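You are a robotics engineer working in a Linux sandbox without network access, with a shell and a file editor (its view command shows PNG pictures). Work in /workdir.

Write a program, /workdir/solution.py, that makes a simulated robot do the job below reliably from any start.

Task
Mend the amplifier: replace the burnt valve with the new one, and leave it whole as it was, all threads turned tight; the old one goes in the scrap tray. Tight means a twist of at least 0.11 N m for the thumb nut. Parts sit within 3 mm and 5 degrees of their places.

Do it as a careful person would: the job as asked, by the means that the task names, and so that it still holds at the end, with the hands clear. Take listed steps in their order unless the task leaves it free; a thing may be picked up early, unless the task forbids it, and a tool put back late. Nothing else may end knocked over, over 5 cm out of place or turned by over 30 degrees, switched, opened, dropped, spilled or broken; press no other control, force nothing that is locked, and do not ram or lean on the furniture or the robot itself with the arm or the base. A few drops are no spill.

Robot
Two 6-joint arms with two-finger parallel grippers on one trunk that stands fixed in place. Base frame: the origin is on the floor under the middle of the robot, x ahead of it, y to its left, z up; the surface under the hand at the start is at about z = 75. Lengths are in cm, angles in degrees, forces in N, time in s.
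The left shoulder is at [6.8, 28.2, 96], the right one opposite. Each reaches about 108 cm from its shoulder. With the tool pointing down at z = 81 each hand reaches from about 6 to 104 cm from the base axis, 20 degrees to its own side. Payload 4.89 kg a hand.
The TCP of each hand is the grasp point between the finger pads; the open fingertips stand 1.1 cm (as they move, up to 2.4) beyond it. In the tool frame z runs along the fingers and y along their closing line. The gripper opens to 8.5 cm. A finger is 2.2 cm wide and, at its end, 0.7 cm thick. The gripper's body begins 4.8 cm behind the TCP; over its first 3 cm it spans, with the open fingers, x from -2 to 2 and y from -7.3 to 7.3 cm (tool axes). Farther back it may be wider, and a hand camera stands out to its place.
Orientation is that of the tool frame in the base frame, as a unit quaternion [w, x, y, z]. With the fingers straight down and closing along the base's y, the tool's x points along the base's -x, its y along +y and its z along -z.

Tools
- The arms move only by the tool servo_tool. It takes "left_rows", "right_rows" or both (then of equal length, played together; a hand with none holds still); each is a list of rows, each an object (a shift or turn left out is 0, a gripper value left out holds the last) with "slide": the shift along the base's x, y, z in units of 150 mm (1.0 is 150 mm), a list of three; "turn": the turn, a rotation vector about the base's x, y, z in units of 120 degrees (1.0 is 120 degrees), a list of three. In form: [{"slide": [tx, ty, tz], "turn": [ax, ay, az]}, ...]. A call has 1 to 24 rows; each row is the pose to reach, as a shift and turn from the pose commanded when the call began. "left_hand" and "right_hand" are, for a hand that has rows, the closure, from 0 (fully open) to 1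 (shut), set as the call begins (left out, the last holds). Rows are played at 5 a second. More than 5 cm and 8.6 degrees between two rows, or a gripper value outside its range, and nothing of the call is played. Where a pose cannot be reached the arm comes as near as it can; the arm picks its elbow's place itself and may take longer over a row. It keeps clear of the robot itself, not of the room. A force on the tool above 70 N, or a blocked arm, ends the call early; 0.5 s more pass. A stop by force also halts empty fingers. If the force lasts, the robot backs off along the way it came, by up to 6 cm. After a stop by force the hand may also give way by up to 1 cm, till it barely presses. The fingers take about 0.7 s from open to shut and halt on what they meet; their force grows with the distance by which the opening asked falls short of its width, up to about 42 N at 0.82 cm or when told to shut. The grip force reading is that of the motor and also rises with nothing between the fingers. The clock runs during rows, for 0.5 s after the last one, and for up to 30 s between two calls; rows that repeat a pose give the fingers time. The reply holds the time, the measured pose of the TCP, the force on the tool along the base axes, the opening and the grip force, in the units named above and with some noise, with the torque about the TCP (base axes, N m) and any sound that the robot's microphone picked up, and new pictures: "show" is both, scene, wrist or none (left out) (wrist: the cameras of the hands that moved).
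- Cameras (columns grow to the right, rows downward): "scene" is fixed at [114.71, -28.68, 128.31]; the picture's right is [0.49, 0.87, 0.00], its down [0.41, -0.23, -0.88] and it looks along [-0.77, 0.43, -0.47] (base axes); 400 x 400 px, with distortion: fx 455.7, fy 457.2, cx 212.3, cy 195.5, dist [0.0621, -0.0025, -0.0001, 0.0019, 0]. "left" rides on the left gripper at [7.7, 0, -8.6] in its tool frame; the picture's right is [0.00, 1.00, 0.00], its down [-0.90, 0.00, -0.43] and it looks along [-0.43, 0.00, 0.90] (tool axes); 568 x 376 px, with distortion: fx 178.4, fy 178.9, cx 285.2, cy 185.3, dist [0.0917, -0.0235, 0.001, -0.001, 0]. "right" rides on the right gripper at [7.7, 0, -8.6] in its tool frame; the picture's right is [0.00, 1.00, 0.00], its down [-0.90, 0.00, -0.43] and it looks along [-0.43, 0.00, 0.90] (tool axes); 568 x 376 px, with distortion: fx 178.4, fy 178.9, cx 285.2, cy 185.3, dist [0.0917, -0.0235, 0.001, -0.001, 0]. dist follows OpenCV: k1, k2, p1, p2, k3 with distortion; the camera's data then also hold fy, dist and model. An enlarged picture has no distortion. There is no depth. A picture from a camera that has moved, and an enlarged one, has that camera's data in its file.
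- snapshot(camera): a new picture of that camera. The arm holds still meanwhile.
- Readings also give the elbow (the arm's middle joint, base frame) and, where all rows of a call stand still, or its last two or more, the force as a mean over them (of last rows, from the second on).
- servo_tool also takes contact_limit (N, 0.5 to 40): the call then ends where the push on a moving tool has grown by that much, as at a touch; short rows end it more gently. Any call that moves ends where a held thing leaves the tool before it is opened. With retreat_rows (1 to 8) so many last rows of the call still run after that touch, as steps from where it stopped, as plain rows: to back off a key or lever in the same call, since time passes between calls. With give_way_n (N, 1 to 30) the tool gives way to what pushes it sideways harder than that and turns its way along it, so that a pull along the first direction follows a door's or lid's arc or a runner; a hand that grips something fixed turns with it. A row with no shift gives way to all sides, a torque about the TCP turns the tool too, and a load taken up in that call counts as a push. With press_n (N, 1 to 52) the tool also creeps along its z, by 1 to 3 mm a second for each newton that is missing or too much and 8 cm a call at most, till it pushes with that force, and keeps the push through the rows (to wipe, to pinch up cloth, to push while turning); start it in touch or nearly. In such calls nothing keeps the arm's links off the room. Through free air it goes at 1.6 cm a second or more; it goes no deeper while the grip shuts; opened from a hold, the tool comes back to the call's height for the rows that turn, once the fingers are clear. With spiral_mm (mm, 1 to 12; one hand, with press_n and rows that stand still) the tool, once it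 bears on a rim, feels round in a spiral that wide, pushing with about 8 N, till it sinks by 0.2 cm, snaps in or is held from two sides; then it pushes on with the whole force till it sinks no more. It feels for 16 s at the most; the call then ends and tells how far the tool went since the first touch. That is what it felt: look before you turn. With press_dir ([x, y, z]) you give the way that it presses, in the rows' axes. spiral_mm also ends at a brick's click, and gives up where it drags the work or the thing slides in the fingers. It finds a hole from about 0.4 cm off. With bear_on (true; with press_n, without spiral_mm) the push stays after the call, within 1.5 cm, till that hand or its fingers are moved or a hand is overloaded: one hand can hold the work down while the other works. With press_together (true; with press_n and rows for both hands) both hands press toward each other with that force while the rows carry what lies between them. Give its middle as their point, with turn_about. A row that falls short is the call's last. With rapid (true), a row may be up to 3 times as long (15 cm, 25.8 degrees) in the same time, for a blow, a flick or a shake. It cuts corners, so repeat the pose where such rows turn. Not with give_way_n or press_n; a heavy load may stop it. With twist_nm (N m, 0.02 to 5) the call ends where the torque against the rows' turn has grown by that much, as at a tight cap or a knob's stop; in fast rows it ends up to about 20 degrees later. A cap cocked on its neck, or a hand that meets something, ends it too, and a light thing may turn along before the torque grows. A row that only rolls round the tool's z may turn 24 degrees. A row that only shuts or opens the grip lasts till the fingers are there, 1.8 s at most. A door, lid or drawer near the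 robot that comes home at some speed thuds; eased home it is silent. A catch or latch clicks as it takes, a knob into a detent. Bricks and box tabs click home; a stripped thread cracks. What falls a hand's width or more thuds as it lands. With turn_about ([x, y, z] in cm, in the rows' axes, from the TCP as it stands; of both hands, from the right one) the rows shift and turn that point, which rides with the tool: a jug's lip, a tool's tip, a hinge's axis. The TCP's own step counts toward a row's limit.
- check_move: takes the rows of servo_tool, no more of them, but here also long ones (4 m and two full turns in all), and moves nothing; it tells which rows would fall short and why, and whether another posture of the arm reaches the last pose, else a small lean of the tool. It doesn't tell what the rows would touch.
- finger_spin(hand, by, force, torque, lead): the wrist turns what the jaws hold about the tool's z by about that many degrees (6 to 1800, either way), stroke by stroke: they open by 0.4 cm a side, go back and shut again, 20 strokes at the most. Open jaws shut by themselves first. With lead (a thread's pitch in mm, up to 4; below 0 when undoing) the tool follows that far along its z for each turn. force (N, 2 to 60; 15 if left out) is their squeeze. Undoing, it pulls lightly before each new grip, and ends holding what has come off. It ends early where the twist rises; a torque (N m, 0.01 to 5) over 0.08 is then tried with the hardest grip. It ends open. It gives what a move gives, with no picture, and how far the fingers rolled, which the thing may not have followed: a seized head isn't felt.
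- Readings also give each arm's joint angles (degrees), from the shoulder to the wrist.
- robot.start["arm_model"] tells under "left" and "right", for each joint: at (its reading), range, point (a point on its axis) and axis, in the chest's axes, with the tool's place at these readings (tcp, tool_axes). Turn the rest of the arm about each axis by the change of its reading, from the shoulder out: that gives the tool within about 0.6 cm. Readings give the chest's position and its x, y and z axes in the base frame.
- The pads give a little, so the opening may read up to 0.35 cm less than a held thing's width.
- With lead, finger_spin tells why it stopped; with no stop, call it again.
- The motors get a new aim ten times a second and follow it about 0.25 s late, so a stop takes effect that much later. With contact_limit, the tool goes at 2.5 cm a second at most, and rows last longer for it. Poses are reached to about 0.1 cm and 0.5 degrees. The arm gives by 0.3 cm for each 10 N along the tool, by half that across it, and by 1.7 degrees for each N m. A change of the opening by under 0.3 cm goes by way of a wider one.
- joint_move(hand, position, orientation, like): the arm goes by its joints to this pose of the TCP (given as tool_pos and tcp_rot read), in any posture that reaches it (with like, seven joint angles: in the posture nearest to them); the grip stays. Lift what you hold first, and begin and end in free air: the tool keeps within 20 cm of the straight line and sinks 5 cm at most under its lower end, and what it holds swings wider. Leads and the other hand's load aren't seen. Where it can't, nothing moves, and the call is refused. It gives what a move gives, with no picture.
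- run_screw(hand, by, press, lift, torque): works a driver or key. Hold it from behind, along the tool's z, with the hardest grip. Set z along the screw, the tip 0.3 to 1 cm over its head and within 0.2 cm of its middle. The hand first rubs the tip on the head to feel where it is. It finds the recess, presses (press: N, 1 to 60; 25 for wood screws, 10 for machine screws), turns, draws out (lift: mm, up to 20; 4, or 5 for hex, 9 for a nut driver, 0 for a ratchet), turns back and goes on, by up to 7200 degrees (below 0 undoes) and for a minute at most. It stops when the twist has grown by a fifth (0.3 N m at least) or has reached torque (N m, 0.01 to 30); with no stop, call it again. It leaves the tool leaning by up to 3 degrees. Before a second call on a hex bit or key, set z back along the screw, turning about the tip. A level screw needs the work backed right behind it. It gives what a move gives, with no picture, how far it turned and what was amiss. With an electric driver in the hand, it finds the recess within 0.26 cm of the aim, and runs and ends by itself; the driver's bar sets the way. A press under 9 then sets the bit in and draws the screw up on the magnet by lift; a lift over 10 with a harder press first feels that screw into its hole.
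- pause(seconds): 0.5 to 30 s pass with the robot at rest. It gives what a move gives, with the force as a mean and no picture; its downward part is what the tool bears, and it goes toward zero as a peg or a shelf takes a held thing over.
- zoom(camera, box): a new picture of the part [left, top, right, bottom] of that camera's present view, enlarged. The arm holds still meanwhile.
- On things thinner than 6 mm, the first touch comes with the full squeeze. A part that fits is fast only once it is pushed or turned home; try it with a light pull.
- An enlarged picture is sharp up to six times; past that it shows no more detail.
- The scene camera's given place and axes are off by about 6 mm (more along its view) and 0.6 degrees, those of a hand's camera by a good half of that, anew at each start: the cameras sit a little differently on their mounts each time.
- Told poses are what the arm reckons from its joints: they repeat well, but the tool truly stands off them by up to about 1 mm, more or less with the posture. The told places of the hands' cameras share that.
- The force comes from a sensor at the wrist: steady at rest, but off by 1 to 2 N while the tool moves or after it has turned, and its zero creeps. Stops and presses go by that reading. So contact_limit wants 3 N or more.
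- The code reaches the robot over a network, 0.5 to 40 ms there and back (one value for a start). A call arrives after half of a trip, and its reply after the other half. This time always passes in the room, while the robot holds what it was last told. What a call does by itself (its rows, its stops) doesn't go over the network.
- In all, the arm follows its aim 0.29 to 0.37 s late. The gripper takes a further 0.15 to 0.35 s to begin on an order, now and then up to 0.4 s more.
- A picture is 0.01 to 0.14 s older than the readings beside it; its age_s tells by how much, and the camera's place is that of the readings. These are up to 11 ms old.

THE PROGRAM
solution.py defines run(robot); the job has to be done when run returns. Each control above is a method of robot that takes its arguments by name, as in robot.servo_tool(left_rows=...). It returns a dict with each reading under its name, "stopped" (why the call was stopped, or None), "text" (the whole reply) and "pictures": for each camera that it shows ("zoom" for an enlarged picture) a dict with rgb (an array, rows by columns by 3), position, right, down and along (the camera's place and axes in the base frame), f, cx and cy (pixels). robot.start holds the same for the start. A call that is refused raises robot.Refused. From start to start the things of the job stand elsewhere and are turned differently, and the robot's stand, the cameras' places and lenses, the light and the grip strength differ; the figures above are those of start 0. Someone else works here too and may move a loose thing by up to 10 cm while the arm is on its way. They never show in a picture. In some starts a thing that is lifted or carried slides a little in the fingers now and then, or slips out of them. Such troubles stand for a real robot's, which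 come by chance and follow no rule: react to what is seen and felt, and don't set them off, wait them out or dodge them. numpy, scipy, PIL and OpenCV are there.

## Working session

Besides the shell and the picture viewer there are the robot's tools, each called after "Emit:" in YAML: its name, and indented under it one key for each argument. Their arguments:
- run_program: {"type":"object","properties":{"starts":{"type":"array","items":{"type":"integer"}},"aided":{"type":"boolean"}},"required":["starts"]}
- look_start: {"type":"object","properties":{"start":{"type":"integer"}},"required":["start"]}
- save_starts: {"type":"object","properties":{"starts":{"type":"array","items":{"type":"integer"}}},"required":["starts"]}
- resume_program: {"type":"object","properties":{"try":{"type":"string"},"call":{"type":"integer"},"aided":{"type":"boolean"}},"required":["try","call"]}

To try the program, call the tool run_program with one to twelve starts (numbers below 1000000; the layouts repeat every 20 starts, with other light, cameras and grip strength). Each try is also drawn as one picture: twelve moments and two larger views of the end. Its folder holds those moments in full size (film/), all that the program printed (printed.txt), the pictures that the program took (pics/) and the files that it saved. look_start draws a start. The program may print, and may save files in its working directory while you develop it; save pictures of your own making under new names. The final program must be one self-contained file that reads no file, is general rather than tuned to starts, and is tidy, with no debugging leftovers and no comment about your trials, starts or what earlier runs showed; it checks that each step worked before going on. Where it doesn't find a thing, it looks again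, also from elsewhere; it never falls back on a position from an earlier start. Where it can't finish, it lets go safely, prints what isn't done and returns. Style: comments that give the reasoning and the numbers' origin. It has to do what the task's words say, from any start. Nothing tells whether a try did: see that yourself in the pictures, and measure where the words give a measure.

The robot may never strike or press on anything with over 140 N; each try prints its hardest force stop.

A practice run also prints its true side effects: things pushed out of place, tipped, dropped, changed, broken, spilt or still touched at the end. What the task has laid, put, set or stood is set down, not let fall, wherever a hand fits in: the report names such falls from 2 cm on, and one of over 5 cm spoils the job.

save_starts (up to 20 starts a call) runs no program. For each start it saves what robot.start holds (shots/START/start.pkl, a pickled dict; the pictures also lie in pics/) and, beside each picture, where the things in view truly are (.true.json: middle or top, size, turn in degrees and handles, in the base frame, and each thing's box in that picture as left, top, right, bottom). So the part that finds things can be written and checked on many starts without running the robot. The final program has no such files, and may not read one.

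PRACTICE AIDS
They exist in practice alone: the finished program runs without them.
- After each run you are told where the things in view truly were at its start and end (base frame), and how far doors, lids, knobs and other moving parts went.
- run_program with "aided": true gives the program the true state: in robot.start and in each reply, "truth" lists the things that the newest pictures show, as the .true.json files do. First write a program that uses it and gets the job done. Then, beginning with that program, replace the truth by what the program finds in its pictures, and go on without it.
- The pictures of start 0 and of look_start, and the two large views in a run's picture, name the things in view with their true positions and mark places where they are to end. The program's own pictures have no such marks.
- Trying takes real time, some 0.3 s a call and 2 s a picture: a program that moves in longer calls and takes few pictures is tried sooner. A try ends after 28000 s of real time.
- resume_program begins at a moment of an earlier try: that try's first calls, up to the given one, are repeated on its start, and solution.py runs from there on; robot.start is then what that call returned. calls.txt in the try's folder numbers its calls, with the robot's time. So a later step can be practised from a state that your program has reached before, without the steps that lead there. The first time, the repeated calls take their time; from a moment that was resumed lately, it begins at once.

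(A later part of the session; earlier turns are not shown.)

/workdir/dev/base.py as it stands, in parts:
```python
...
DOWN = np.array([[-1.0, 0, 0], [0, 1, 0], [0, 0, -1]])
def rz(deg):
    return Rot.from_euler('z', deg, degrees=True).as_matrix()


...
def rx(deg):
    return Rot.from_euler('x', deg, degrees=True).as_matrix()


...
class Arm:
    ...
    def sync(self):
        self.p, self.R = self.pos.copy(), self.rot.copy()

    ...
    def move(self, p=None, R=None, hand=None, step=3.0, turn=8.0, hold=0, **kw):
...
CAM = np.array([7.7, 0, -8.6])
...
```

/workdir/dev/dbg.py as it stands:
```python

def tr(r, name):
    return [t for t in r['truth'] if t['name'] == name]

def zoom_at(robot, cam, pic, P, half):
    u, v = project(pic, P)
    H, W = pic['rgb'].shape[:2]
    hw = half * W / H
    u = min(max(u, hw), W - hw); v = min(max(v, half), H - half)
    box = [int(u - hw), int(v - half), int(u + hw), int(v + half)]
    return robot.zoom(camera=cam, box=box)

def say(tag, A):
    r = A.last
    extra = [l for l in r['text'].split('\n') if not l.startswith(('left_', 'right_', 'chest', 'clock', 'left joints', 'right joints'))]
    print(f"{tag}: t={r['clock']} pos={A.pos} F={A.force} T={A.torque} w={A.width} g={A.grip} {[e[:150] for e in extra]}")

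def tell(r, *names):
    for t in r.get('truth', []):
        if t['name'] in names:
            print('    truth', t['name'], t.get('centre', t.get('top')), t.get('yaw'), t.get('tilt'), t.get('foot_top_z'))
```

```bash
cd /workdir; d=$(ls -d runs/* | tail -1); tail -1 $d/calls.txt; cut -c1-250 $d/printed.txt | grep -v "^left_\|^right_\|49.9, -8.0" | head -50
```

```text
300 671.9 s snapshot
taken
back: t=584.9 pos=[61.02 21.5  91.22] F=[-0.4 -0.5  0. ] T=[-0.48  0.3  -0.28] w=2.21 g=41.8 []
press: t=585.7 pos=[61.02 21.5  91.22] F=[-0.2 -0.4 -0.4] T=[-0.51  0.33 -0.28] w=2.21 g=42.0 []
turned: t=589.4 pos=[60.98 21.47 91.16] F=[-5.1 -6.5  3.2] T=[ 0.7  -0.41  0.03] w=2.21 g=42.0 []
back: t=594.2 pos=[61.06 21.58 91.11] F=[-0.1  0.3 -0.1] T=[-0.04 -0.03  0.  ] w=3.26 g=0.1 []
shut: t=595.7 pos=[61.   21.5  91.13] F=[-1.5 -2.5  0.6] T=[-0.09  0.03  0.  ] w=2.21 g=42.3 []
turned: t=598.9 pos=[61.01 21.49 91.05] F=[-3.9 -7.4  1.4] T=[ 0.83 -0.45  0.02] w=2.21 g=42.1 []
back: t=603.4 pos=[61.05 21.56 91.01] F=[-0.2  0.1 -0.1] T=[-0.01 -0.04  0.01] w=3.26 g=0.0 []
shut: t=604.8 pos=[61.03 21.5  91.02] F=[-1.5 -2.7  0.2] T=[-0.05 -0.03  0.  ] w=2.21 g=42.0 []
turned: t=608.1 pos=[60.99 21.51 90.95] F=[-4.  -7.4  1.4] T=[ 0.86 -0.46  0.02] w=2.21 g=42.0 []
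back: t=613.2 pos=[61.05 21.6  90.99] F=[ 0.1 -0.2  0.1] T=[ 0.03  0.01 -0.02] w=3.26 g=0.0 []
shut: t=614.6 pos=[61.   21.48 91.  ] F=[-1.4 -2.9  0.5] T=[-0.02  0.03 -0.02] w=2.21 g=42.0 []
turned: t=618.6 pos=[60.99 21.51 90.93] F=[-4.1 -7.1  3.3] T=[ 0.86 -0.41  0.03] w=2.21 g=42.0 []
back: t=623.5 pos=[61.05 21.57 90.87] F=[ 0.2  0.  -0.2] T=[-0.01  0.02  0.01] w=3.26 g=0.0 []
shut: t=625.0 pos=[61.   21.48 90.89] F=[-1.1 -2.4  0.6] T=[-0.1   0.04  0.  ] w=2.21 g=41.7 []
turned: t=628.6 pos=[61.01 21.51 90.83] F=[-4.2 -7.3  1.4] T=[ 0.86 -0.48  0.03] w=2.18 g=41.1 []
back: t=633.1 pos=[61.05 21.6  90.81] F=[-0.1 -0.1 -0.1] T=[ 0.02 -0.02  0.01] w=3.26 g=0.0 []
shut: t=634.3 pos=[61.01 21.5  90.82] F=[-1.4 -3.  -0.3] T=[-0.09  0.07 -0.01] w=2.18 g=41.7 []
turned: t=638.4 pos=[61.01 21.5  90.74] F=[-4.2 -7.3  1.5] T=[ 0.87 -0.44  0.04] w=2.18 g=41.7 []
back: t=642.9 pos=[61.06 21.6  90.76] F=[0.1 0.3 0.1] T=[-0.05  0.01  0.03] w=3.26 g=0.0 []
shut: t=644.3 pos=[61.   21.51 90.77] F=[-1.5 -2.8  0.3] T=[-0.08  0.03 -0.01] w=2.18 g=41.5 []
turned: t=649.1 pos=[61.01 21.51 90.7 ] F=[-4.3 -7.   1.6] T=[ 0.87 -0.47  0.03] w=2.18 g=42.8 []
back: t=653.6 pos=[61.08 21.63 90.62] F=[ 0.  -0.3  0.4] T=[0.03 0.   0.01] w=3.26 g=0.0 []
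shut: t=655.0 pos=[61.01 21.48 90.64] F=[-1.7 -2.7  0.1] T=[ 0.01 -0.06  0.04] w=2.18 g=41.2 []
step: t=655.9 pos=[61.01 21.47 90.64] F=[-1.7 -2.8 -0.3] T=[ 0.05 -0.07  0.  ] w=2.18 g=41.8 []
step: t=656.7 pos=[61.01 21.47 90.63] F=[-1.7 -2.8  0.1] T=[ 0.05 -0.06  0.03] w=2.18 g=42.1 []
step: t=657.5 pos=[61.01 21.47 90.63] F=[-1.9 -2.9  0.5] T=[ 0.04 -0.06  0.02] w=2.18 g=41.2 []
step: t=658.4 pos=[61.01 21.47 90.63] F=[-1.7 -3.1  0.2] T=[ 0.11 -0.08  0.03] w=2.18 g=42.4 []
step: t=659.2 pos=[61.   21.47 90.63] F=[-2.  -3.1  0.3] T=[ 0.1  -0.08  0.03] w=2.18 g=41.7 []
step: t=660.2 pos=[61.   21.47 90.63] F=[-2.2 -3.   0.3] T=[ 0.1  -0.1   0.04] w=2.18 g=42.2 []
step: t=661.0 pos=[61.   21.47 90.62] F=[-1.7 -3.1  0.4] T=[ 0.09 -0.05  0.05] w=2.18 g=41.9 []
step: t=661.9 pos=[61.   21.48 90.63] F=[-2.  -3.4  0.4] T=[ 0.08 -0.09  0.05] w=2.18 g=41.8 []
step: t=662.7 pos=[61.   21.48 90.63] F=[-2.3 -3.7  0.6] T=[ 0.14 -0.14  0.07] w=2.18 g=41.3 []
step: t=663.5 pos=[61.01 21.53 90.63] F=[-2.  -2.8  0.6] T=[ 0.09 -0.06  0.03] w=2.18 g=41.8 []
step: t=664.4 pos=[60.99 21.57 90.62] F=[-0.7 -1.   0.3] T=[ 0.17 -0.12  0.1 ] w=2.18 g=41.7 []
step: t=665.2 pos=[60.99 21.57 90.61] F=[-0.7 -1.3  0.4] T=[ 0.2  -0.13  0.09] w=2.18 g=42.0 []
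step: t=666.0 pos=[61.   21.57 90.61] F=[-0.5 -1.3  0.6] T=[ 0.21 -0.11  0.1 ] w=2.11 g=41.8 []
step: t=666.9 pos=[61.   21.57 90.61] F=[-0.9 -1.2  0.7] T=[ 0.24 -0.16  0.11] w=2.11 g=42.0 []
step: t=667.7 pos=[61.   21.57 90.61] F=[ 0.  -0.8  0.3] T=[ 0.15 -0.07  0.15] w=2.11 g=41.5 []
step: t=668.5 pos=[61.01 21.57 90.61] F=[-0.7 -0.9  0.6] T=[ 0.17 -0.14  0.19] w=2.11 g=42.0 []
step: t=669.4 pos=[61.02 21.57 90.61] F=[-1.2 -1.   1. ] T=[ 0.29 -0.19  0.19] w=2.11 g=41.5 []
step: t=670.2 pos=[61.02 21.57 90.61] F=[-0.8 -1.7  0.4] T=[ 0.23 -0.14  0.22] w=2.11 g=42.2 []
step: t=671.0 pos=[61.03 21.57 90.61] F=[-1.4 -1.3  1.3] T=[ 0.19 -0.2   0.25] w=2.11 g=41.6 []
step: t=671.8 pos=[61.03 21.57 90.61] F=[-0.8 -1.4  0.6] T=[ 0.16 -0.21  0.3 ] w=2.11 g=42.1 []
    truth amplifier [64.0, 13.0, 81.9] -90.0 0 [75.0, 88.9]
```

```bash
cd /workdir; cat > dev/ex1.py <<'E'
def run(robot):
    L, R = Arm(robot, 'left'), Arm(robot, 'right')
    def cl(w): return 1 - w / 8.5
    def roll(deg, dz=0.0, per=23.9, **kw):
        n = math.ceil(abs(deg) / per)
        rows = [{'slide': [0, 0, dz * (i + 1) / n / 15], 'turn': [0, 0, deg * (i + 1) / n / 120]} for i in range(n)]
        r = A.rows(rows, **kw)
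        if r['stopped']:
            A.sync()
        else:
            A.p = A.p + [0, 0, dz]; A.R = rz(deg) @ A.R
        return r
    def yaw(): return round(math.degrees(math.atan2(-A.rot[1, 0], -A.rot[0, 0])), 1)
    A = L
    A.move(hand=cl(3.3)); say('open', A); A.sync()
    roll(60); A.move(hand=1.0); say('shut', A)
    for k in range(14):
        roll(2); say(f'undo {yaw()}', A)
    A.move(hand=cl(3.3)); A.move(hand=1.0); say('shut', A)
    roll(-90, per=5, twist_nm=0.15); say(f'twist {yaw()}', A)
    for k in range(24):
        roll(-3); say(f'step {yaw()}', A)
    r = robot.snapshot(camera='scene'); tell(r, 'thumb nut', 'amplifier')
E
cat dev/base.py dev/dbg.py dev/ex1.py > solution.py
```

```text
(no output)
```

Emit:
resume_program:
  try: "011_start0"
  call: 300
  aided: true

```text
start 0: the program ran to its end; ended at 712 s after 45 calls; force stops 0; side effects: va nut0 is still touched; picture: runs/012_start0/film.png
truly, at the start (base frame, cm): valve guard middle [61.0, 13.0, 87.2], turned -90.0 degrees; new valve middle [58.7, 28.5, 77.8], turned -166.0 degrees; power valve middle [61.0, 17.4, 83.1], turned -90.0 degrees; power valve middle [61.0, 8.6, 83.1], turned -90.0 degrees; screening can middle [61.0, 13.0, 82.7], turned -90.0 degrees; thumb nut middle [61.0, 21.5, 88.7], turned -90.0 degrees; thumb nut middle [61.0, 4.5, 88.7], turned -90.0 degrees; burnt valve middle [61.0, 13.0, 82.2], turned -90.0 degrees; scrap top [65.0, -7.0, 75.4], turned -90.0 degrees; valve holder middle [65.0, 30.0, 76.2], turned -90.0 degrees; scrap tray middle [65.0, -7.0, 76.4], turned -90.0 degrees; amplifier middle [64.0, 13.0, 81.9], turned -90.0 degrees; marker middle [75.8, 34.9, 75.7], turned -86.0 degrees; charger switch middle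 [80.7, 28.6, 78.0], turned to -12.0 degrees (shut -12.0, open 12.0); drive middle [81.8, 44.0, 80.8], turned -90.0 degrees; guitar pick middle [76.9, -6.9, 75.1], turned -90.0 degrees
truly, at the end (base frame, cm): valve guard middle [61.0, 13.0, 87.2], turned -90.0 degrees; new valve middle [61.0, 13.0, 82.2], turned -167.0 degrees; power valve middle [61.0, 17.4, 83.1], turned -90.0 degrees; power valve middle [61.0, 8.6, 83.1], turned -90.0 degrees; screening can middle [61.0, 13.0, 82.7], turned -90.0 degrees; thumb nut middle [61.0, 21.5, 88.7], turned -121.0 degrees; thumb nut middle [49.9, -8.0, 75.7], turned 152.0 degrees; burnt valve middle [65.0, -7.1, 78.2], turned -90.0 degrees; scrap top [65.0, -7.0, 75.4], turned -90.0 degrees; amplifier middle [64.0, 13.0, 81.9], turned -90.0 degrees; valve holder middle [65.0, 30.0, 76.2], turned -90.0 degrees; charger switch middle [80.7, 28.6, 78.0], turned to -12.0 degrees (shut -12.0, open 12.0); marker middle [75.8, 34.9, 75.7], turned -86.0 degrees; battery middle [80.0, 15.0, 75.7], turned -104.0 degrees; battery middle [81.0, 18.3, 75.7], turned -82.0 degrees; second spring contact middle [83.5, 24.0, 77.6], slid to -0.0 (shut 0.0, open 0.4)
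truly, parts that move: charger switch turns from -12 (shut) to 12 (open) degrees: -12 at the start, -12 to -12 on the way, -12 at the end; second spring contact slides from 0 (shut) to 4 (open) mm: -0 at the start, -0 to -0 on the way, -0 at the end
g=41.7 []
step 119.2: t=693.1 pos=[60.95 21.55 90.66] F=[-0.2 -0.1 -0.1] T=[ 0.   -0.03  0.19] w=2.11 g=42.2 []
step 116.4: t=694.0 pos=[60.96 21.55 90.66] F=[0.3 0.4 0.4] T=[ 0.01 -0.02  0.21] w=2.11 g=41.1 []
step 113.4: t=694.8 pos=[60.96 21.56 90.66] F=[ 0.  -0.4  0.1] T=[ 0.05 -0.02  0.25] w=2.11 g=41.6 []
step 110.5: t=695.6 pos=[60.96 21.56 90.65] F=[ 0.  -0.2  0.4] T=[0.08 0.02 0.26] w=2.11 g=42.0 []
step 107.7: t=696.5 pos=[60.96 21.56 90.65] F=[-0.2 -0.2  0.6] T=[ 0.05 -0.02  0.34] w=2.18 g=41.5 []
step 104.7: t=697.3 pos=[60.96 21.57 90.65] F=[0.  0.3 0.6] T=[-0.02  0.04  0.35] w=2.18 g=41.5 []
step 101.6: t=698.1 pos=[60.96 21.57 90.65] F=[ 0.2 -0.2  0.2] T=[0.07 0.02 0.38] w=2.18 g=41.8 []
step 98.5: t=698.9 pos=[60.97 21.58 90.65] F=[ 0.8 -0.4  0.5] T=[0.04 0.01 0.33] w=2.18 g=41.3 []
step 95.5: t=699.8 pos=[60.97 21.58 90.65] F=[0.2 0.  0.4] T=[ 0.02 -0.07  0.33] w=2.21 g=42.1 []
step 92.6: t=700.6 pos=[60.99 21.59 90.63] F=[-0.5  0.   0.4] T=[ 0.06 -0.07  0.28] w=2.21 g=41.7 []
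step 89.6: t=701.4 pos=[60.99 21.59 90.63] F=[ 0.3 -0.4  0.2] T=[ 0.07 -0.03  0.22] w=2.21 g=42.4 []
step 86.4: t=702.3 pos=[60.99 21.58 90.62] F=[0.9 1.6 0.4] T=[ 0.14 -0.06  0.16] w=2.21 g=42.8 []
step 82.9: t=703.2 pos=[61.01 21.58 90.62] F=[-0.1 -0.5  0.4] T=[ 0.08 -0.09  0.04] w=2.18 g=41.5 []
step 80.0: t=704.0 pos=[61.02 21.58 90.62] F=[-0.1 -0.5  0.2] T=[ 0.09 -0.05  0.07] w=2.18 g=42.4 []
step 77.2: t=705.0 pos=[61.01 21.57 90.62] F=[-0.1  0.   0.7] T=[ 0.14 -0.1   0.12] w=2.18 g=41.5 []
step 74.6: t=705.8 pos=[61.02 21.57 90.62] F=[-0.7 -0.8  0.5] T=[ 0.15 -0.14  0.23] w=2.11 g=41.8 []
step 71.8: t=706.6 pos=[61.02 21.57 90.62] F=[-0.4 -0.4  0.3] T=[ 0.12 -0.12  0.33] w=2.18 g=42.0 []
step 68.5: t=707.4 pos=[61.03 21.57 90.62] F=[-0.1 -0.9  0.7] T=[ 0.12 -0.13  0.35] w=2.18 g=41.6 []
step 65.6: t=708.3 pos=[61.03 21.58 90.62] F=[-0.6 -0.5  1.1] T=[ 0.14 -0.09  0.32] w=2.18 g=41.2 []
step 62.7: t=709.1 pos=[61.01 21.54 90.62] F=[-0.2 -1.9  0.7] T=[ 0.2  -0.03  0.22] w=2.21 g=42.0 []
step 59.3: t=709.9 pos=[61.03 21.56 90.62] F=[-0.7 -1.3  0.6] T=[ 0.21 -0.12  0.23] w=2.21 g=41.4 []
step 56.5: t=710.8 pos=[61.03 21.57 90.59] F=[ 2.5 -2.3  0.5] T=[ 0.2  -0.13  0.19] w=2.21 g=42.0 []
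step 53.1: t=711.6 pos=[60.99 21.52 90.59] F=[ 1.6 -2.4  0.4] T=[ 0.19 -0.23  0.14] w=2.21 g=42.0 []
    truth thumb nut [61.0, 21.5, 88.7] -121.0 0 [88.0, 89.5]
    truth thumb nut [49.9, -8.0, 75.7] 152.0 0 [75.0, 76.5]
    truth amplifier [64.0, 13.0, 81.9] -90.0 0 [75.0, 88.9]
```

```bash
cd /workdir; d=$(ls -d runs/* | tail -1); tail -1 $d/calls.txt; cut -c1-250 $d/printed.txt | head -20
```

```text
345 711.6 s snapshot
open: t=673.5 pos=[61.08 21.56 90.62] F=[-1.  -1.3  0.4] T=[ 0.24 -0.19  0.02] w=3.37 g=0.1 []
shut: t=676.0 pos=[60.99 21.55 90.63] F=[-3.7 -1.3  0.8] T=[ 0.06 -0.09  0.05] w=2.18 g=41.9 []
undo 109.7: t=676.8 pos=[60.98 21.58 90.63] F=[-2.7 -2.5  0.2] T=[ 0.07 -0.03 -0.15] w=2.11 g=42.0 []
undo 111.3: t=677.6 pos=[60.98 21.58 90.63] F=[-0.6 -0.4  0.2] T=[ 0.06 -0.03 -0.19] w=2.11 g=41.5 []
undo 113.6: t=678.5 pos=[60.99 21.56 90.63] F=[-3.7  0.3  1.1] T=[ 0.18 -0.07 -0.27] w=2.11 g=42.1 []
undo 115.5: t=679.3 pos=[60.99 21.56 90.63] F=[-0.8  0.   0.9] T=[-0.06  0.01 -0.21] w=2.11 g=41.4 []
undo 117.5: t=680.1 pos=[60.98 21.56 90.63] F=[-1.5 -0.3  1.7] T=[-0.03 -0.02 -0.16] w=2.11 g=41.8 []
undo 119.7: t=681.0 pos=[60.98 21.56 90.63] F=[-2.6 -3.4  0.9] T=[ 0.01 -0.12 -0.19] w=2.11 g=41.9 []
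undo 121.8: t=681.8 pos=[60.98 21.55 90.63] F=[-2.2 -2.8  0.1] T=[ 0.09 -0.09 -0.15] w=2.11 g=41.9 []
undo 123.5: t=682.6 pos=[60.97 21.55 90.63] F=[-2.  -2.8  0.2] T=[ 0.02 -0.03 -0.07] w=2.11 g=41.7 []
undo 125.7: t=683.5 pos=[60.97 21.55 90.63] F=[-1.6 -2.9  0.3] T=[ 0.13 -0.05 -0.11] w=2.11 g=41.5 []
undo 127.5: t=684.3 pos=[60.97 21.55 90.63] F=[-1.7 -3.3  0.4] T=[ 0.14 -0.06 -0.11] w=2.11 g=42.3 []
undo 129.6: t=685.1 pos=[60.97 21.55 90.63] F=[-2.1 -3.1  0.1] T=[ 0.11 -0.09 -0.1 ] w=2.11 g=42.3 []
undo 131.8: t=685.9 pos=[60.96 21.55 90.63] F=[-2.2 -3.4  0.3] T=[ 0.06 -0.07 -0.07] w=2.11 g=41.6 []
undo 133.7: t=686.8 pos=[60.96 21.55 90.63] F=[-2.  -3.2  0.2] T=[ 0.03 -0.03 -0.07] w=2.11 g=41.6 []
undo 135.6: t=687.6 pos=[60.96 21.55 90.63] F=[-2.  -3.4  0.1] T=[ 0.02 -0.05 -0.05] w=2.11 g=42.0 []
shut: t=690.1 pos=[60.92 21.56 90.66] F=[-2.4 -2.9  0.6] T=[ 0.02 -0.03 -0.04] w=2.11 g=41.5 []
twist 124.9: t=691.5 pos=[60.95 21.55 90.66] F=[ 0.1 -0.2  0.1] T=[ 0.01  0.06 -0.1 ] w=2.11 g=41.6 ['stopped in row 3 (left hand): the torque grew by the amount asked; the commanded pose is now the measured one']
step 122.1: t=692.3 pos=[60.95 21.55 90.66] F=[-0.2  0.3  0.1] T=[ 0.01 -0.05  0.17] w=2.11 g=41.7 []
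step 119.2: t=693.1 pos=[60.95 21.55 90.66] F=[-0.2 -0.1 -0.1] T=[ 0.   -0.03  0.19] w=2.11 g=42.2 []
```

```bash
cd /workdir; df -h . | tail -1; du -sh runs; cat > dev/log.py <<'E'

import pickle, atexit


class Logged:
    """Development only: records every call and reply."""
    def __init__(self, robot):
        self._r = robot
        self.start = robot.start
        self.Refused = robot.Refused
        self._f = open('log.pkl', 'wb')
        self.tag = ''
        self._put('start', {}, robot.start)

    def _put(self, name, kw, r):
        d = dict(r)
        d['pictures'] = {c: {**p, 'rgb': cv2.imencode('.png', p['rgb'])[1]} for c, p in r.get('pictures', {}).items()}
        pickle.dump((name, self.tag, kw, d), self._f)
        self._f.flush()

    def __getattr__(self, name):
        fn = getattr(self._r, name)
        def call(**kw):
            r = fn(**kw)
            self._put(name, kw, r)
            return r
        return call
E
cat > dev/ex2.py <<'E'
BASE = {'left': np.array([6, 42.]), 'right': np.array([6, -42.])}
def cl(w): return 1 - w / 8.5

def run(robot):
    robot = Logged(robot)
    L, R = Arm(robot, 'left'), Arm(robot, 'right')
    lens = {s: robot.start['pictures'][s] for s in ('left', 'right')}
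    known = {}
    def upd(r):
        for t in r.get('truth', []):
            if t['name'] != 'thumb nut':
                known[t['name']] = t
        return r
    def at(name):
        t = known[name]; return np.array(t.get('centre', t.get('top')))
    upd(robot.start)
    def peek(A, P, mag, tag):
        robot.tag = tag
        Rc = A.rot @ np.array([[0, -0.902, -0.431], [1, 0, 0], [0, -0.431, 0.902]])
        pic = dict(lens[A.side], position=A.pos + A.rot @ CAM, right=Rc[:, 0], down=Rc[:, 1], along=Rc[:, 2])
        r = upd(zoom_at(robot, A.side, pic, P, 188 / mag)); robot.tag = ''
        return r
    def snap(A, tag):
        robot.tag = tag; r = upd(robot.snapshot(camera=A.side)); robot.tag = ''
        return r
    def free(A, p, Rm=None, **kw):
        r = upd(A.move(p, Rm, **kw))
        if r['stopped']: say('STOP', A)
        if np.linalg.norm(A.pos - A.p) > 0.15:
            print('  resync', A.pos - A.p); A.sync()
            r = upd(A.move(p, Rm, **kw))
        return r
    def inhand(A, name, tag):
        ts = [t for t in A.last.get('truth', []) if t['name'] == name]
        if not ts: print('  inhand', tag, name, 'unseen', A.width); return
        t = min(ts, key=lambda t: np.linalg.norm(np.array(t['centre']) - A.pos))
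        print(f"  inhand {tag} {name} t={A.last['clock']} rel={np.round(np.array(t['centre']) - A.pos, 2)} tilt={t['tilt']} yaw={t['yaw']} w={A.width}")
    def roll(A, deg, dz=0.0, hand=None, wait=0, **kw):
        n = math.ceil(abs(deg) / 23.9)
        rows = [{}] * wait + [{'slide': [0, 0, dz * (i + 1) / n / 15], 'turn': [0, 0, deg * (i + 1) / n / 120]} for i in range(n)]
        r = A.rows(rows, hand, **kw)
        if r['stopped']: A.sync()
        else: A.p = A.p + [0, 0, dz]; A.R = rz(deg) @ A.R
        return r
    def spot(xy): return np.array([xy[0], xy[1], 0.0])
    def Z(z): return np.array([0, 0, z])
    c = spot(at('valve guard'))
    Q = rz(-90) @ DOWN
    free(R, [40, min(c[1] - 35, -25), 112])
    # overview
    free(L, c + [0, 14, 108], DOWN, hold=1); snap(L, 'over0')
    peek(L, c + [2, 17, 78], 1.7, 'over0z')
    free(L, c + [-6, 2, 104], DOWN, hold=1); snap(L, 'over1')
    # calibration
    for k, (d, Rm) in enumerate([([0, 0, 95], rx(20) @ DOWN), ([0, 0, 95], rx(-20) @ DOWN), ([0, 0, 94], rz(90) @ DOWN), ([0, 0, 94], DOWN), ([0, 0, 94], Q)]):
        free(L, c + d, Rm, hold=2); peek(L, c + Z(88), 2.5, f'cal{k}')
    # new valve
    v = spot(at('new valve'))
    free(L, v + Z(98), Q, hold=1, hand=cl(5)); peek(L, v + Z(78), 3, 'valve98')
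    v2 = spot(at('new valve')); print('valve moved', v2 - v); v = v2
    free(L, v + Z(92), Q, hold=1); peek(L, v + Z(78), 4, 'valve92')
    v2 = spot(at('new valve')); print('valve moved', v2 - v); v = v2
    free(L, v + Z(85), Q, hold=1); peek(L, v + Z(78), 4, 'valve85')
    v2 = spot(at('new valve')); print('valve moved', v2 - v); v = v2
    free(L, v + Z(85))
    free(L, v + Z(80.4)); upd(L.move(hand=cl(1.4))); say('shut', L); inhand(L, 'new valve', 'shut')
    peek(L, L.pos - Z(2), 4, 'valveheld0')
    free(L, v + Z(97)); inhand(L, 'new valve', 'up'); peek(L, L.pos - Z(2), 4, 'valveheld1')
    for k in range(6):
        free(L, c + [-5, 15 + 15 * (k % 2), 97]); inhand(L, 'new valve', 'carry'); say('carry', L)
        if L.width < 1.8: break
    snap(L, 'end')
    peek(L, L.pos - Z(2), 4, 'valveheld2')
    print(known['scrap'])
E
cat dev/base.py dev/dbg.py dev/log.py dev/ex2.py > solution.py
```

```text
/dev/vda        252G  1.5G   80G   2% /
75M	runs
```

Emit:
run_program:
  starts: [0,1,2,3,4,5,6,7,8,9,10,11]
  aided: true

```text
start 0: the program ran to its end; ended at 39 s after 36 calls; force stops 0; side effects: va valve is still touched; picture: runs/013_start0/film.png
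truly, at the start (base frame, cm): valve guard middle [61.0, 13.0, 87.2], turned -90.0 degrees; new valve middle [58.7, 28.5, 77.8], turned -166.0 degrees; power valve middle [61.0, 17.4, 83.1], turned -90.0 degrees; power valve middle [61.0, 8.6, 83.1], turned -90.0 degrees; screening can middle [61.0, 13.0, 82.7], turned -90.0 degrees; thumb nut middle [61.0, 21.5, 88.7], turned -90.0 degrees; thumb nut middle [61.0, 4.5, 88.7], turned -90.0 degrees; burnt valve middle [61.0, 13.0, 82.2], turned -90.0 degrees; scrap top [65.0, -7.0, 75.4], turned -90.0 degrees; valve holder middle [65.0, 30.0, 76.2], turned -90.0 degrees; scrap tray middle [65.0, -7.0, 76.4], turned -90.0 degrees; amplifier middle [64.0, 13.0, 81.9], turned -90.0 degrees; marker middle [75.8, 34.9, 75.7], turned -86.0 degrees; charger switch middle [80.7, 28.6, 78.0], turned to -12.0 degrees (shut -12.0, open 12.0); drive middle [81.8, 44.0, 80.8], turned -90.0 degrees; guitar pick middle [76.9, -6.9, 75.1], turned -90.0 degrees
truly, at the end (base frame, cm): valve guard middle [61.0, 13.0, 87.2], turned -90.0 degrees; new valve middle [56.0, 43.0, 94.4], turned -166.0 degrees; power valve middle [61.0, 17.4, 83.1], turned -90.0 degrees; power valve middle [61.0, 8.6, 83.1], turned -90.0 degrees; screening can middle [61.0, 13.0, 82.7], turned -90.0 degrees; thumb nut middle [61.0, 21.5, 88.7], turned -90.0 degrees; thumb nut middle [61.0, 4.5, 88.7], turned -90.0 degrees; burnt valve middle [61.0, 13.0, 82.2], turned -90.0 degrees; scrap top [65.0, -7.0, 75.4], turned -90.0 degrees; valve holder middle [65.0, 30.0, 76.2], turned -90.0 degrees; marker middle [75.8, 34.9, 75.7], turned -86.0 degrees; drive middle [81.8, 44.0, 80.8], turned -90.0 degrees; pen middle [75.9, 55.4, 75.4], turned -93.0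 degrees; copy button middle [82.5, 56.2, 80.5], slid to -0.0 (shut 0.0, open 0.2); drive middle [86.0, 44.0, 80.8], turned -90.0 degrees; charger switch middle [80.7, 28.6, 78.0], turned to -12.0 degrees (shut -12.0, open 12.0)
truly, parts that move: charger switch turns from -12 (shut) to 12 (open) degrees: -12 at the start, -12 to -12 on the way, -12 at the end; second spring contact slides from 0 (shut) to 4 (open) mm: -0 at the start, -0 to -0 on the way, -0 at the end; copy button slides from 0 (shut) to 2 (open) mm: -0 at the start, -0 to -0 on the way, -0 at the end
valve moved [0. 0. 0.]
valve moved [0. 0. 0.]
valve moved [0. 0. 0.]
shut: t=28.4 pos=[58.72 28.53 80.39] F=[-1.2 -2.   0.5] T=[ 0.36 -0.17  0.  ] w=2.04 g=24.2 []
  inhand shut new valve t=28.4 rel=[-0.02 -0.13 -2.49] tilt=0 yaw=-166.0 w=2.04
  inhand up new valve t=30.3 rel=[-0.04 -0.11 -2.58] tilt=0 yaw=-166.0 w=2.04
  inhand carry new valve t=31.2 rel=[ 0.01 -0.07 -2.59] tilt=0 yaw=-166.0 w=2.04
carry: t=31.2 pos=[55.99 27.97 96.89] F=[-0.9 -1.4  0.4] T=[ 0.28 -0.12 -0.01] w=2.04 g=24.3 []
  inhand carry new valve t=32.8 rel=[ 0.02 -0.1  -2.6 ] tilt=0 yaw=-166.0 w=2.04
carry: t=32.8 pos=[55.98 43.   97.  ] F=[-1.1 -1.8  0.5] T=[ 0.36 -0.16  0.  ] w=2.04 g=25.0 []
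  inhand carry new valve t=34.4 rel=[-0.04 -0.07 -2.57] tilt=0 yaw=-166.0 w=2.04
carry: t=34.4 pos=[55.94 27.97 96.97] F=[-1.3 -1.1  0. ] T=[ 0.23 -0.17  0.01] w=2.04 g=24.8 []
  inhand carry new valve t=36.1 rel=[ 0.03 -0.08 -2.58] tilt=0 yaw=-166.0 w=2.04
carry: t=36.1 pos=[55.97 42.98 96.98] F=[-1.1 -1.9  0.5] T=[ 0.37 -0.16 -0.01] w=2.04 g=24.8 []
  inhand carry new valve t=37.7 rel=[ 0.03 -0.09 -2.51] tilt=0 yaw=-166.0 w=2.04
carry: t=37.7 pos=[55.97 27.99 96.91] F=[-1.4 -1.1  0.2] T=[ 0.24 -0.18  0.  ] w=2.04 g=24.6 []
  inhand carry new valve t=39.3 rel=[-0.01 -0.04 -2.54] tilt=0 yaw=-166.0 w=2.04
carry: t=39.3 pos=[56.01 43.04 96.94] F=[-1.3 -1.5  0.2] T=[ 0.29 -0.18 -0.01] w=2.04 g=25.0 []
{'name': 'scrap', 'top': [65.0, -7.0, 75.4], 'size': [10.4, 7.9], 'yaw': -90.0}

start 1: the program ran to its end; ended at 42 s after 36 calls; force stops 0; side effects: va valve is still touched; picture: runs/013_start1/film.png
truly, at the start (base frame, cm): valve guard middle [66.0, 8.0, 87.2], turned -90.0 degrees; new valve middle [64.0, 32.0, 77.8], turned -64.0 degrees; power valve middle [66.0, 12.4, 83.1], turned -90.0 degrees; power valve middle [66.0, 3.6, 83.1], turned -90.0 degrees; screening can middle [66.0, 8.0, 82.7], turned -90.0 degrees; thumb nut middle [66.0, 16.5, 88.7], turned -90.0 degrees; thumb nut middle [66.0, -0.5, 88.7], turned -90.0 degrees; burnt valve middle [66.0, 8.0, 82.2], turned -90.0 degrees; scrap top [70.0, -12.0, 75.4], turned -90.0 degrees; valve holder middle [70.0, 25.0, 76.2], turned -90.0 degrees
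truly, at the end (base frame, cm): valve guard middle [66.0, 8.0, 87.2], turned -90.0 degrees; new valve middle [61.0, 38.0, 94.4], turned -64.0 degrees; power valve middle [66.0, 12.4, 83.1], turned -90.0 degrees; power valve middle [66.0, 3.6, 83.1], turned -90.0 degrees; screening can middle [66.0, 8.0, 82.7], turned -90.0 degrees; thumb nut middle [66.0, 16.5, 88.7], turned -90.0 degrees; thumb nut middle [66.0, -0.5, 88.7], turned -90.0 degrees; burnt valve middle [66.0, 8.0, 82.2], turned -90.0 degrees; scrap top [70.0, -12.0, 75.4], turned -90.0 degrees; valve holder middle [70.0, 25.0, 76.2], turned -90.0 degrees; marker middle [80.8, 29.8, 75.7], turned -86.0 degrees; drive middle [86.8, 39.0, 80.8], turned -90.0 degrees; pen middle [80.9, 50.4, 75.4], turned -93.0 degrees; copy button middle [87.5, 51.2, 80.5], slid to -0.0 (shut 0.0, open 0.2); drive middle [91.0, 39.0, 80.8], turned -90.0 degrees; charger switch middle [85.7, 23.6, 78.0], turned to -12.0 degrees (shut -12.0, open 12.0)
truly, parts that move: charger switch turns from -12 (shut) to 12 (open) degrees: -12 at the start, -12 to -12 on the way, -12 at the end; first spring contact slides from 0 (shut) to 4 (open) mm: -0 at the start, -0 to -0 on the way, -0 at the end; second spring contact slides from 0 (shut) to 4 (open) mm: -0 at the start, -0 to -0 on the way, -0 at the end; copy button slides from 0 (shut) to 2 (open) mm: -0 at the start, -0 to -0 on the way, -0 at the end
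valve moved [0. 0. 0.]
valve moved [0. 0. 0.]
valve moved [0. 0. 0.]
shut: t=30.0 pos=[64.04 31.98 80.42] F=[2.9 1.7 2.1] T=[-0.26  0.48 -0.02] w=2.08 g=23.8 []
  inhand shut new valve t=30.0 rel=[-0.04  0.02 -2.62] tilt=0 yaw=-64.0 w=2.08
  inhand up new valve t=31.9 rel=[ 0.    0.   -2.59] tilt=0 yaw=-64.0 w=2.08
  inhand carry new valve t=33.4 rel=[-0.04 -0.1  -2.59] tilt=0 yaw=-64.0 w=2.08
carry: t=33.4 pos=[61.04 23.   96.99] F=[2.7 1.7 1.6] T=[-0.28  0.48 -0.03] w=2.08 g=24.2 []
  inhand carry new valve t=35.0 rel=[-0.03  0.01 -2.57] tilt=0 yaw=-64.0 w=2.08
carry: t=35.0 pos=[61.03 37.99 96.97] F=[2.7 1.7 1.3] T=[-0.28  0.47 -0.03] w=2.08 g=24.3 []
  inhand carry new valve t=36.7 rel=[-0.02 -0.08 -2.56] tilt=0 yaw=-64.0 w=2.08
carry: t=36.7 pos=[61.02 22.98 96.96] F=[2.8 1.6 1.3] T=[-0.28  0.49 -0.04] w=2.08 g=24.3 []
  inhand carry new valve t=38.4 rel=[ 0.04  0.   -2.56] tilt=0 yaw=-64.0 w=2.08
carry: t=38.4 pos=[60.96 38.   96.96] F=[2.6 1.8 1.3] T=[-0.27  0.44 -0.05] w=2.08 g=24.3 []
  inhand carry new valve t=40.0 rel=[ 0.02 -0.03 -2.59] tilt=0 yaw=-64.0 w=2.08
carry: t=40.0 pos=[60.98 23.03 96.99] F=[2.8 1.1 1.3] T=[-0.21  0.47 -0.03] w=2.08 g=24.5 []
  inhand carry new valve t=41.7 rel=[-0.07 -0.01 -2.56] tilt=0 yaw=-64.0 w=2.08
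carry: t=41.7 pos=[61.07 38.01 96.96] F=[2.6 1.3 1.2] T=[-0.22  0.45 -0.02] w=2.08 g=24.6 []
{'name': 'scrap', 'top': [70.0, -12.0, 75.4], 'size': [10.4, 7.9], 'yaw': -90.0}

start 2: the program ran to its end; ended at 41 s after 36 calls; force stops 0; side effects: va valve is still touched; picture: runs/013_start2/film.png
truly, at the start (base frame, cm): valve guard middle [76.0, 8.0, 87.2], turned -90.0 degrees; new valve middle [69.0, 26.0, 77.8], turned -72.0 degrees; power valve middle [76.0, 12.4, 83.1], turned -90.0 degrees; power valve middle [76.0, 3.6, 83.1], turned -90.0 degrees; screening can middle [76.0, 8.0, 82.7], turned -90.0 degrees; thumb nut middle [76.0, 16.5, 88.7], turned -90.0 degrees; thumb nut middle [76.0, -0.5, 88.7], turned -90.0 degrees; burnt valve middle [76.0, 8.0, 82.2], turned -90.0 degrees; scrap top [80.0, -12.0, 75.4], turned -90.0 degrees; valve holder middle [80.0, 25.0, 76.2], turned -90.0 degrees; scrap tray middle [80.0, -12.0, 76.4], turned -90.0 degrees; amplifier middle [79.0, 8.0, 81.9], turned -90.0 degrees; marker middle [90.8, 29.8, 75.7], turned -86.0 degrees
truly, at the end (base frame, cm): valve guard middle [76.0, 8.0, 87.2], turned -90.0 degrees; new valve middle [71.0, 38.1, 94.4], turned -72.0 degrees; power valve middle [76.0, 12.4, 83.1], turned -90.0 degrees; power valve middle [76.0, 3.6, 83.1], turned -90.0 degrees; screening can middle [76.0, 8.0, 82.7], turned -90.0 degrees; thumb nut middle [76.0, 16.5, 88.7], turned -90.0 degrees; thumb nut middle [76.0, -0.5, 88.7], turned -90.0 degrees; burnt valve middle [76.0, 8.0, 82.2], turned -90.0 degrees; scrap top [80.0, -12.0, 75.4], turned -90.0 degrees; valve holder middle [80.0, 25.0, 76.2], turned -90.0 degrees; marker middle [90.8, 29.8, 75.7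], turned -86.0 degrees; drive middle [96.8, 39.0, 80.8], turned -90.0 degrees; pen middle [90.9, 50.4, 75.4], turned -93.0 degrees; copy button middle [97.5, 51.2, 80.5], slid to -0.0 (shut 0.0, open 0.2); drive middle [101.0, 39.0, 80.8], turned -90.0 degrees; charger switch middle [95.7, 23.6, 78.0], turned to -12.0 degrees (shut -12.0, open 12.0)
truly, parts that move: charger switch turns from -12 (shut) to 12 (open) degrees: -12 at the start, -12 to -12 on the way, -12 at the end; first spring contact slides from 0 (shut) to 4 (open) mm: -0 at the start, -0 to -0 on the way, -0 at the end; second spring contact slides from 0 (shut) to 4 (open) mm: -0 at the start, -0 to -0 on the way, -0 at the end; copy button slides from 0 (shut) to 2 (open) mm: -0 at the start, -0 to -0 on the way, -0 at the end
valve moved [0. 0. 0.]
valve moved [0. 0. 0.]
valve moved [0. 0. 0.]
shut: t=29.6 pos=[69.01 26.01 80.45] F=[1.2 5.9 7.2] T=[-0.79  0.18  0.06] w=2.04 g=23.6 []
  inhand shut new valve t=29.6 rel=[-0.01 -0.01 -2.55] tilt=0 yaw=-72.0 w=2.04
  inhand up new valve t=31.4 rel=[ 0.05  0.01 -2.58] tilt=0 yaw=-72.0 w=2.04
  inhand carry new valve t=32.5 rel=[ 0.06  0.06 -2.59] tilt=0 yaw=-72.0 w=2.04
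carry: t=32.5 pos=[71.04 23.04 96.99] F=[0.4 6.2 6.7] T=[-0.84  0.09  0.05] w=2.04 g=23.5 []
  inhand carry new valve t=34.1 rel=[ 0.02  0.06 -2.64] tilt=0 yaw=-72.0 w=2.04
carry: t=34.1 pos=[70.98 38.04 97.04] F=[0.7 5.8 6.1] T=[-0.75  0.12  0.05] w=2.04 g=23.1 []
  inhand carry new valve t=35.8 rel=[ 0.05  0.09 -2.56] tilt=0 yaw=-72.0 w=2.04
carry: t=35.8 pos=[71.05 23.01 96.96] F=[0.9 6.6 6.6] T=[-0.89  0.15  0.05] w=2.04 g=23.7 []
  inhand carry new valve t=37.4 rel=[ 0.    0.04 -2.61] tilt=0 yaw=-72.0 w=2.04
carry: t=37.4 pos=[71.   38.06 97.01] F=[1.6 6.2 6.1] T=[-0.82  0.24  0.04] w=2.04 g=23.1 []
  inhand carry new valve t=39.1 rel=[-0.01  0.07 -2.56] tilt=0 yaw=-72.0 w=2.04
carry: t=39.1 pos=[71.01 23.03 96.96] F=[0.3 6.5 6.8] T=[-0.88  0.07  0.06] w=2.04 g=22.9 []
  inhand carry new valve t=40.7 rel=[-0.01  0.04 -2.63] tilt=0 yaw=-72.0 w=2.04
carry: t=40.7 pos=[71.01 38.06 97.03] F=[1.  6.1 6.6] T=[-0.81  0.15  0.05] w=2.04 g=23.8 []
{'name': 'scrap', 'top': [80.0, -12.0, 75.4], 'size': [10.4, 7.9], 'yaw': -90.0}

start 3: the program ran to its end; ended at 40 s after 36 calls; force stops 0; side effects: va valve is still touched; picture: runs/013_start3/film.png
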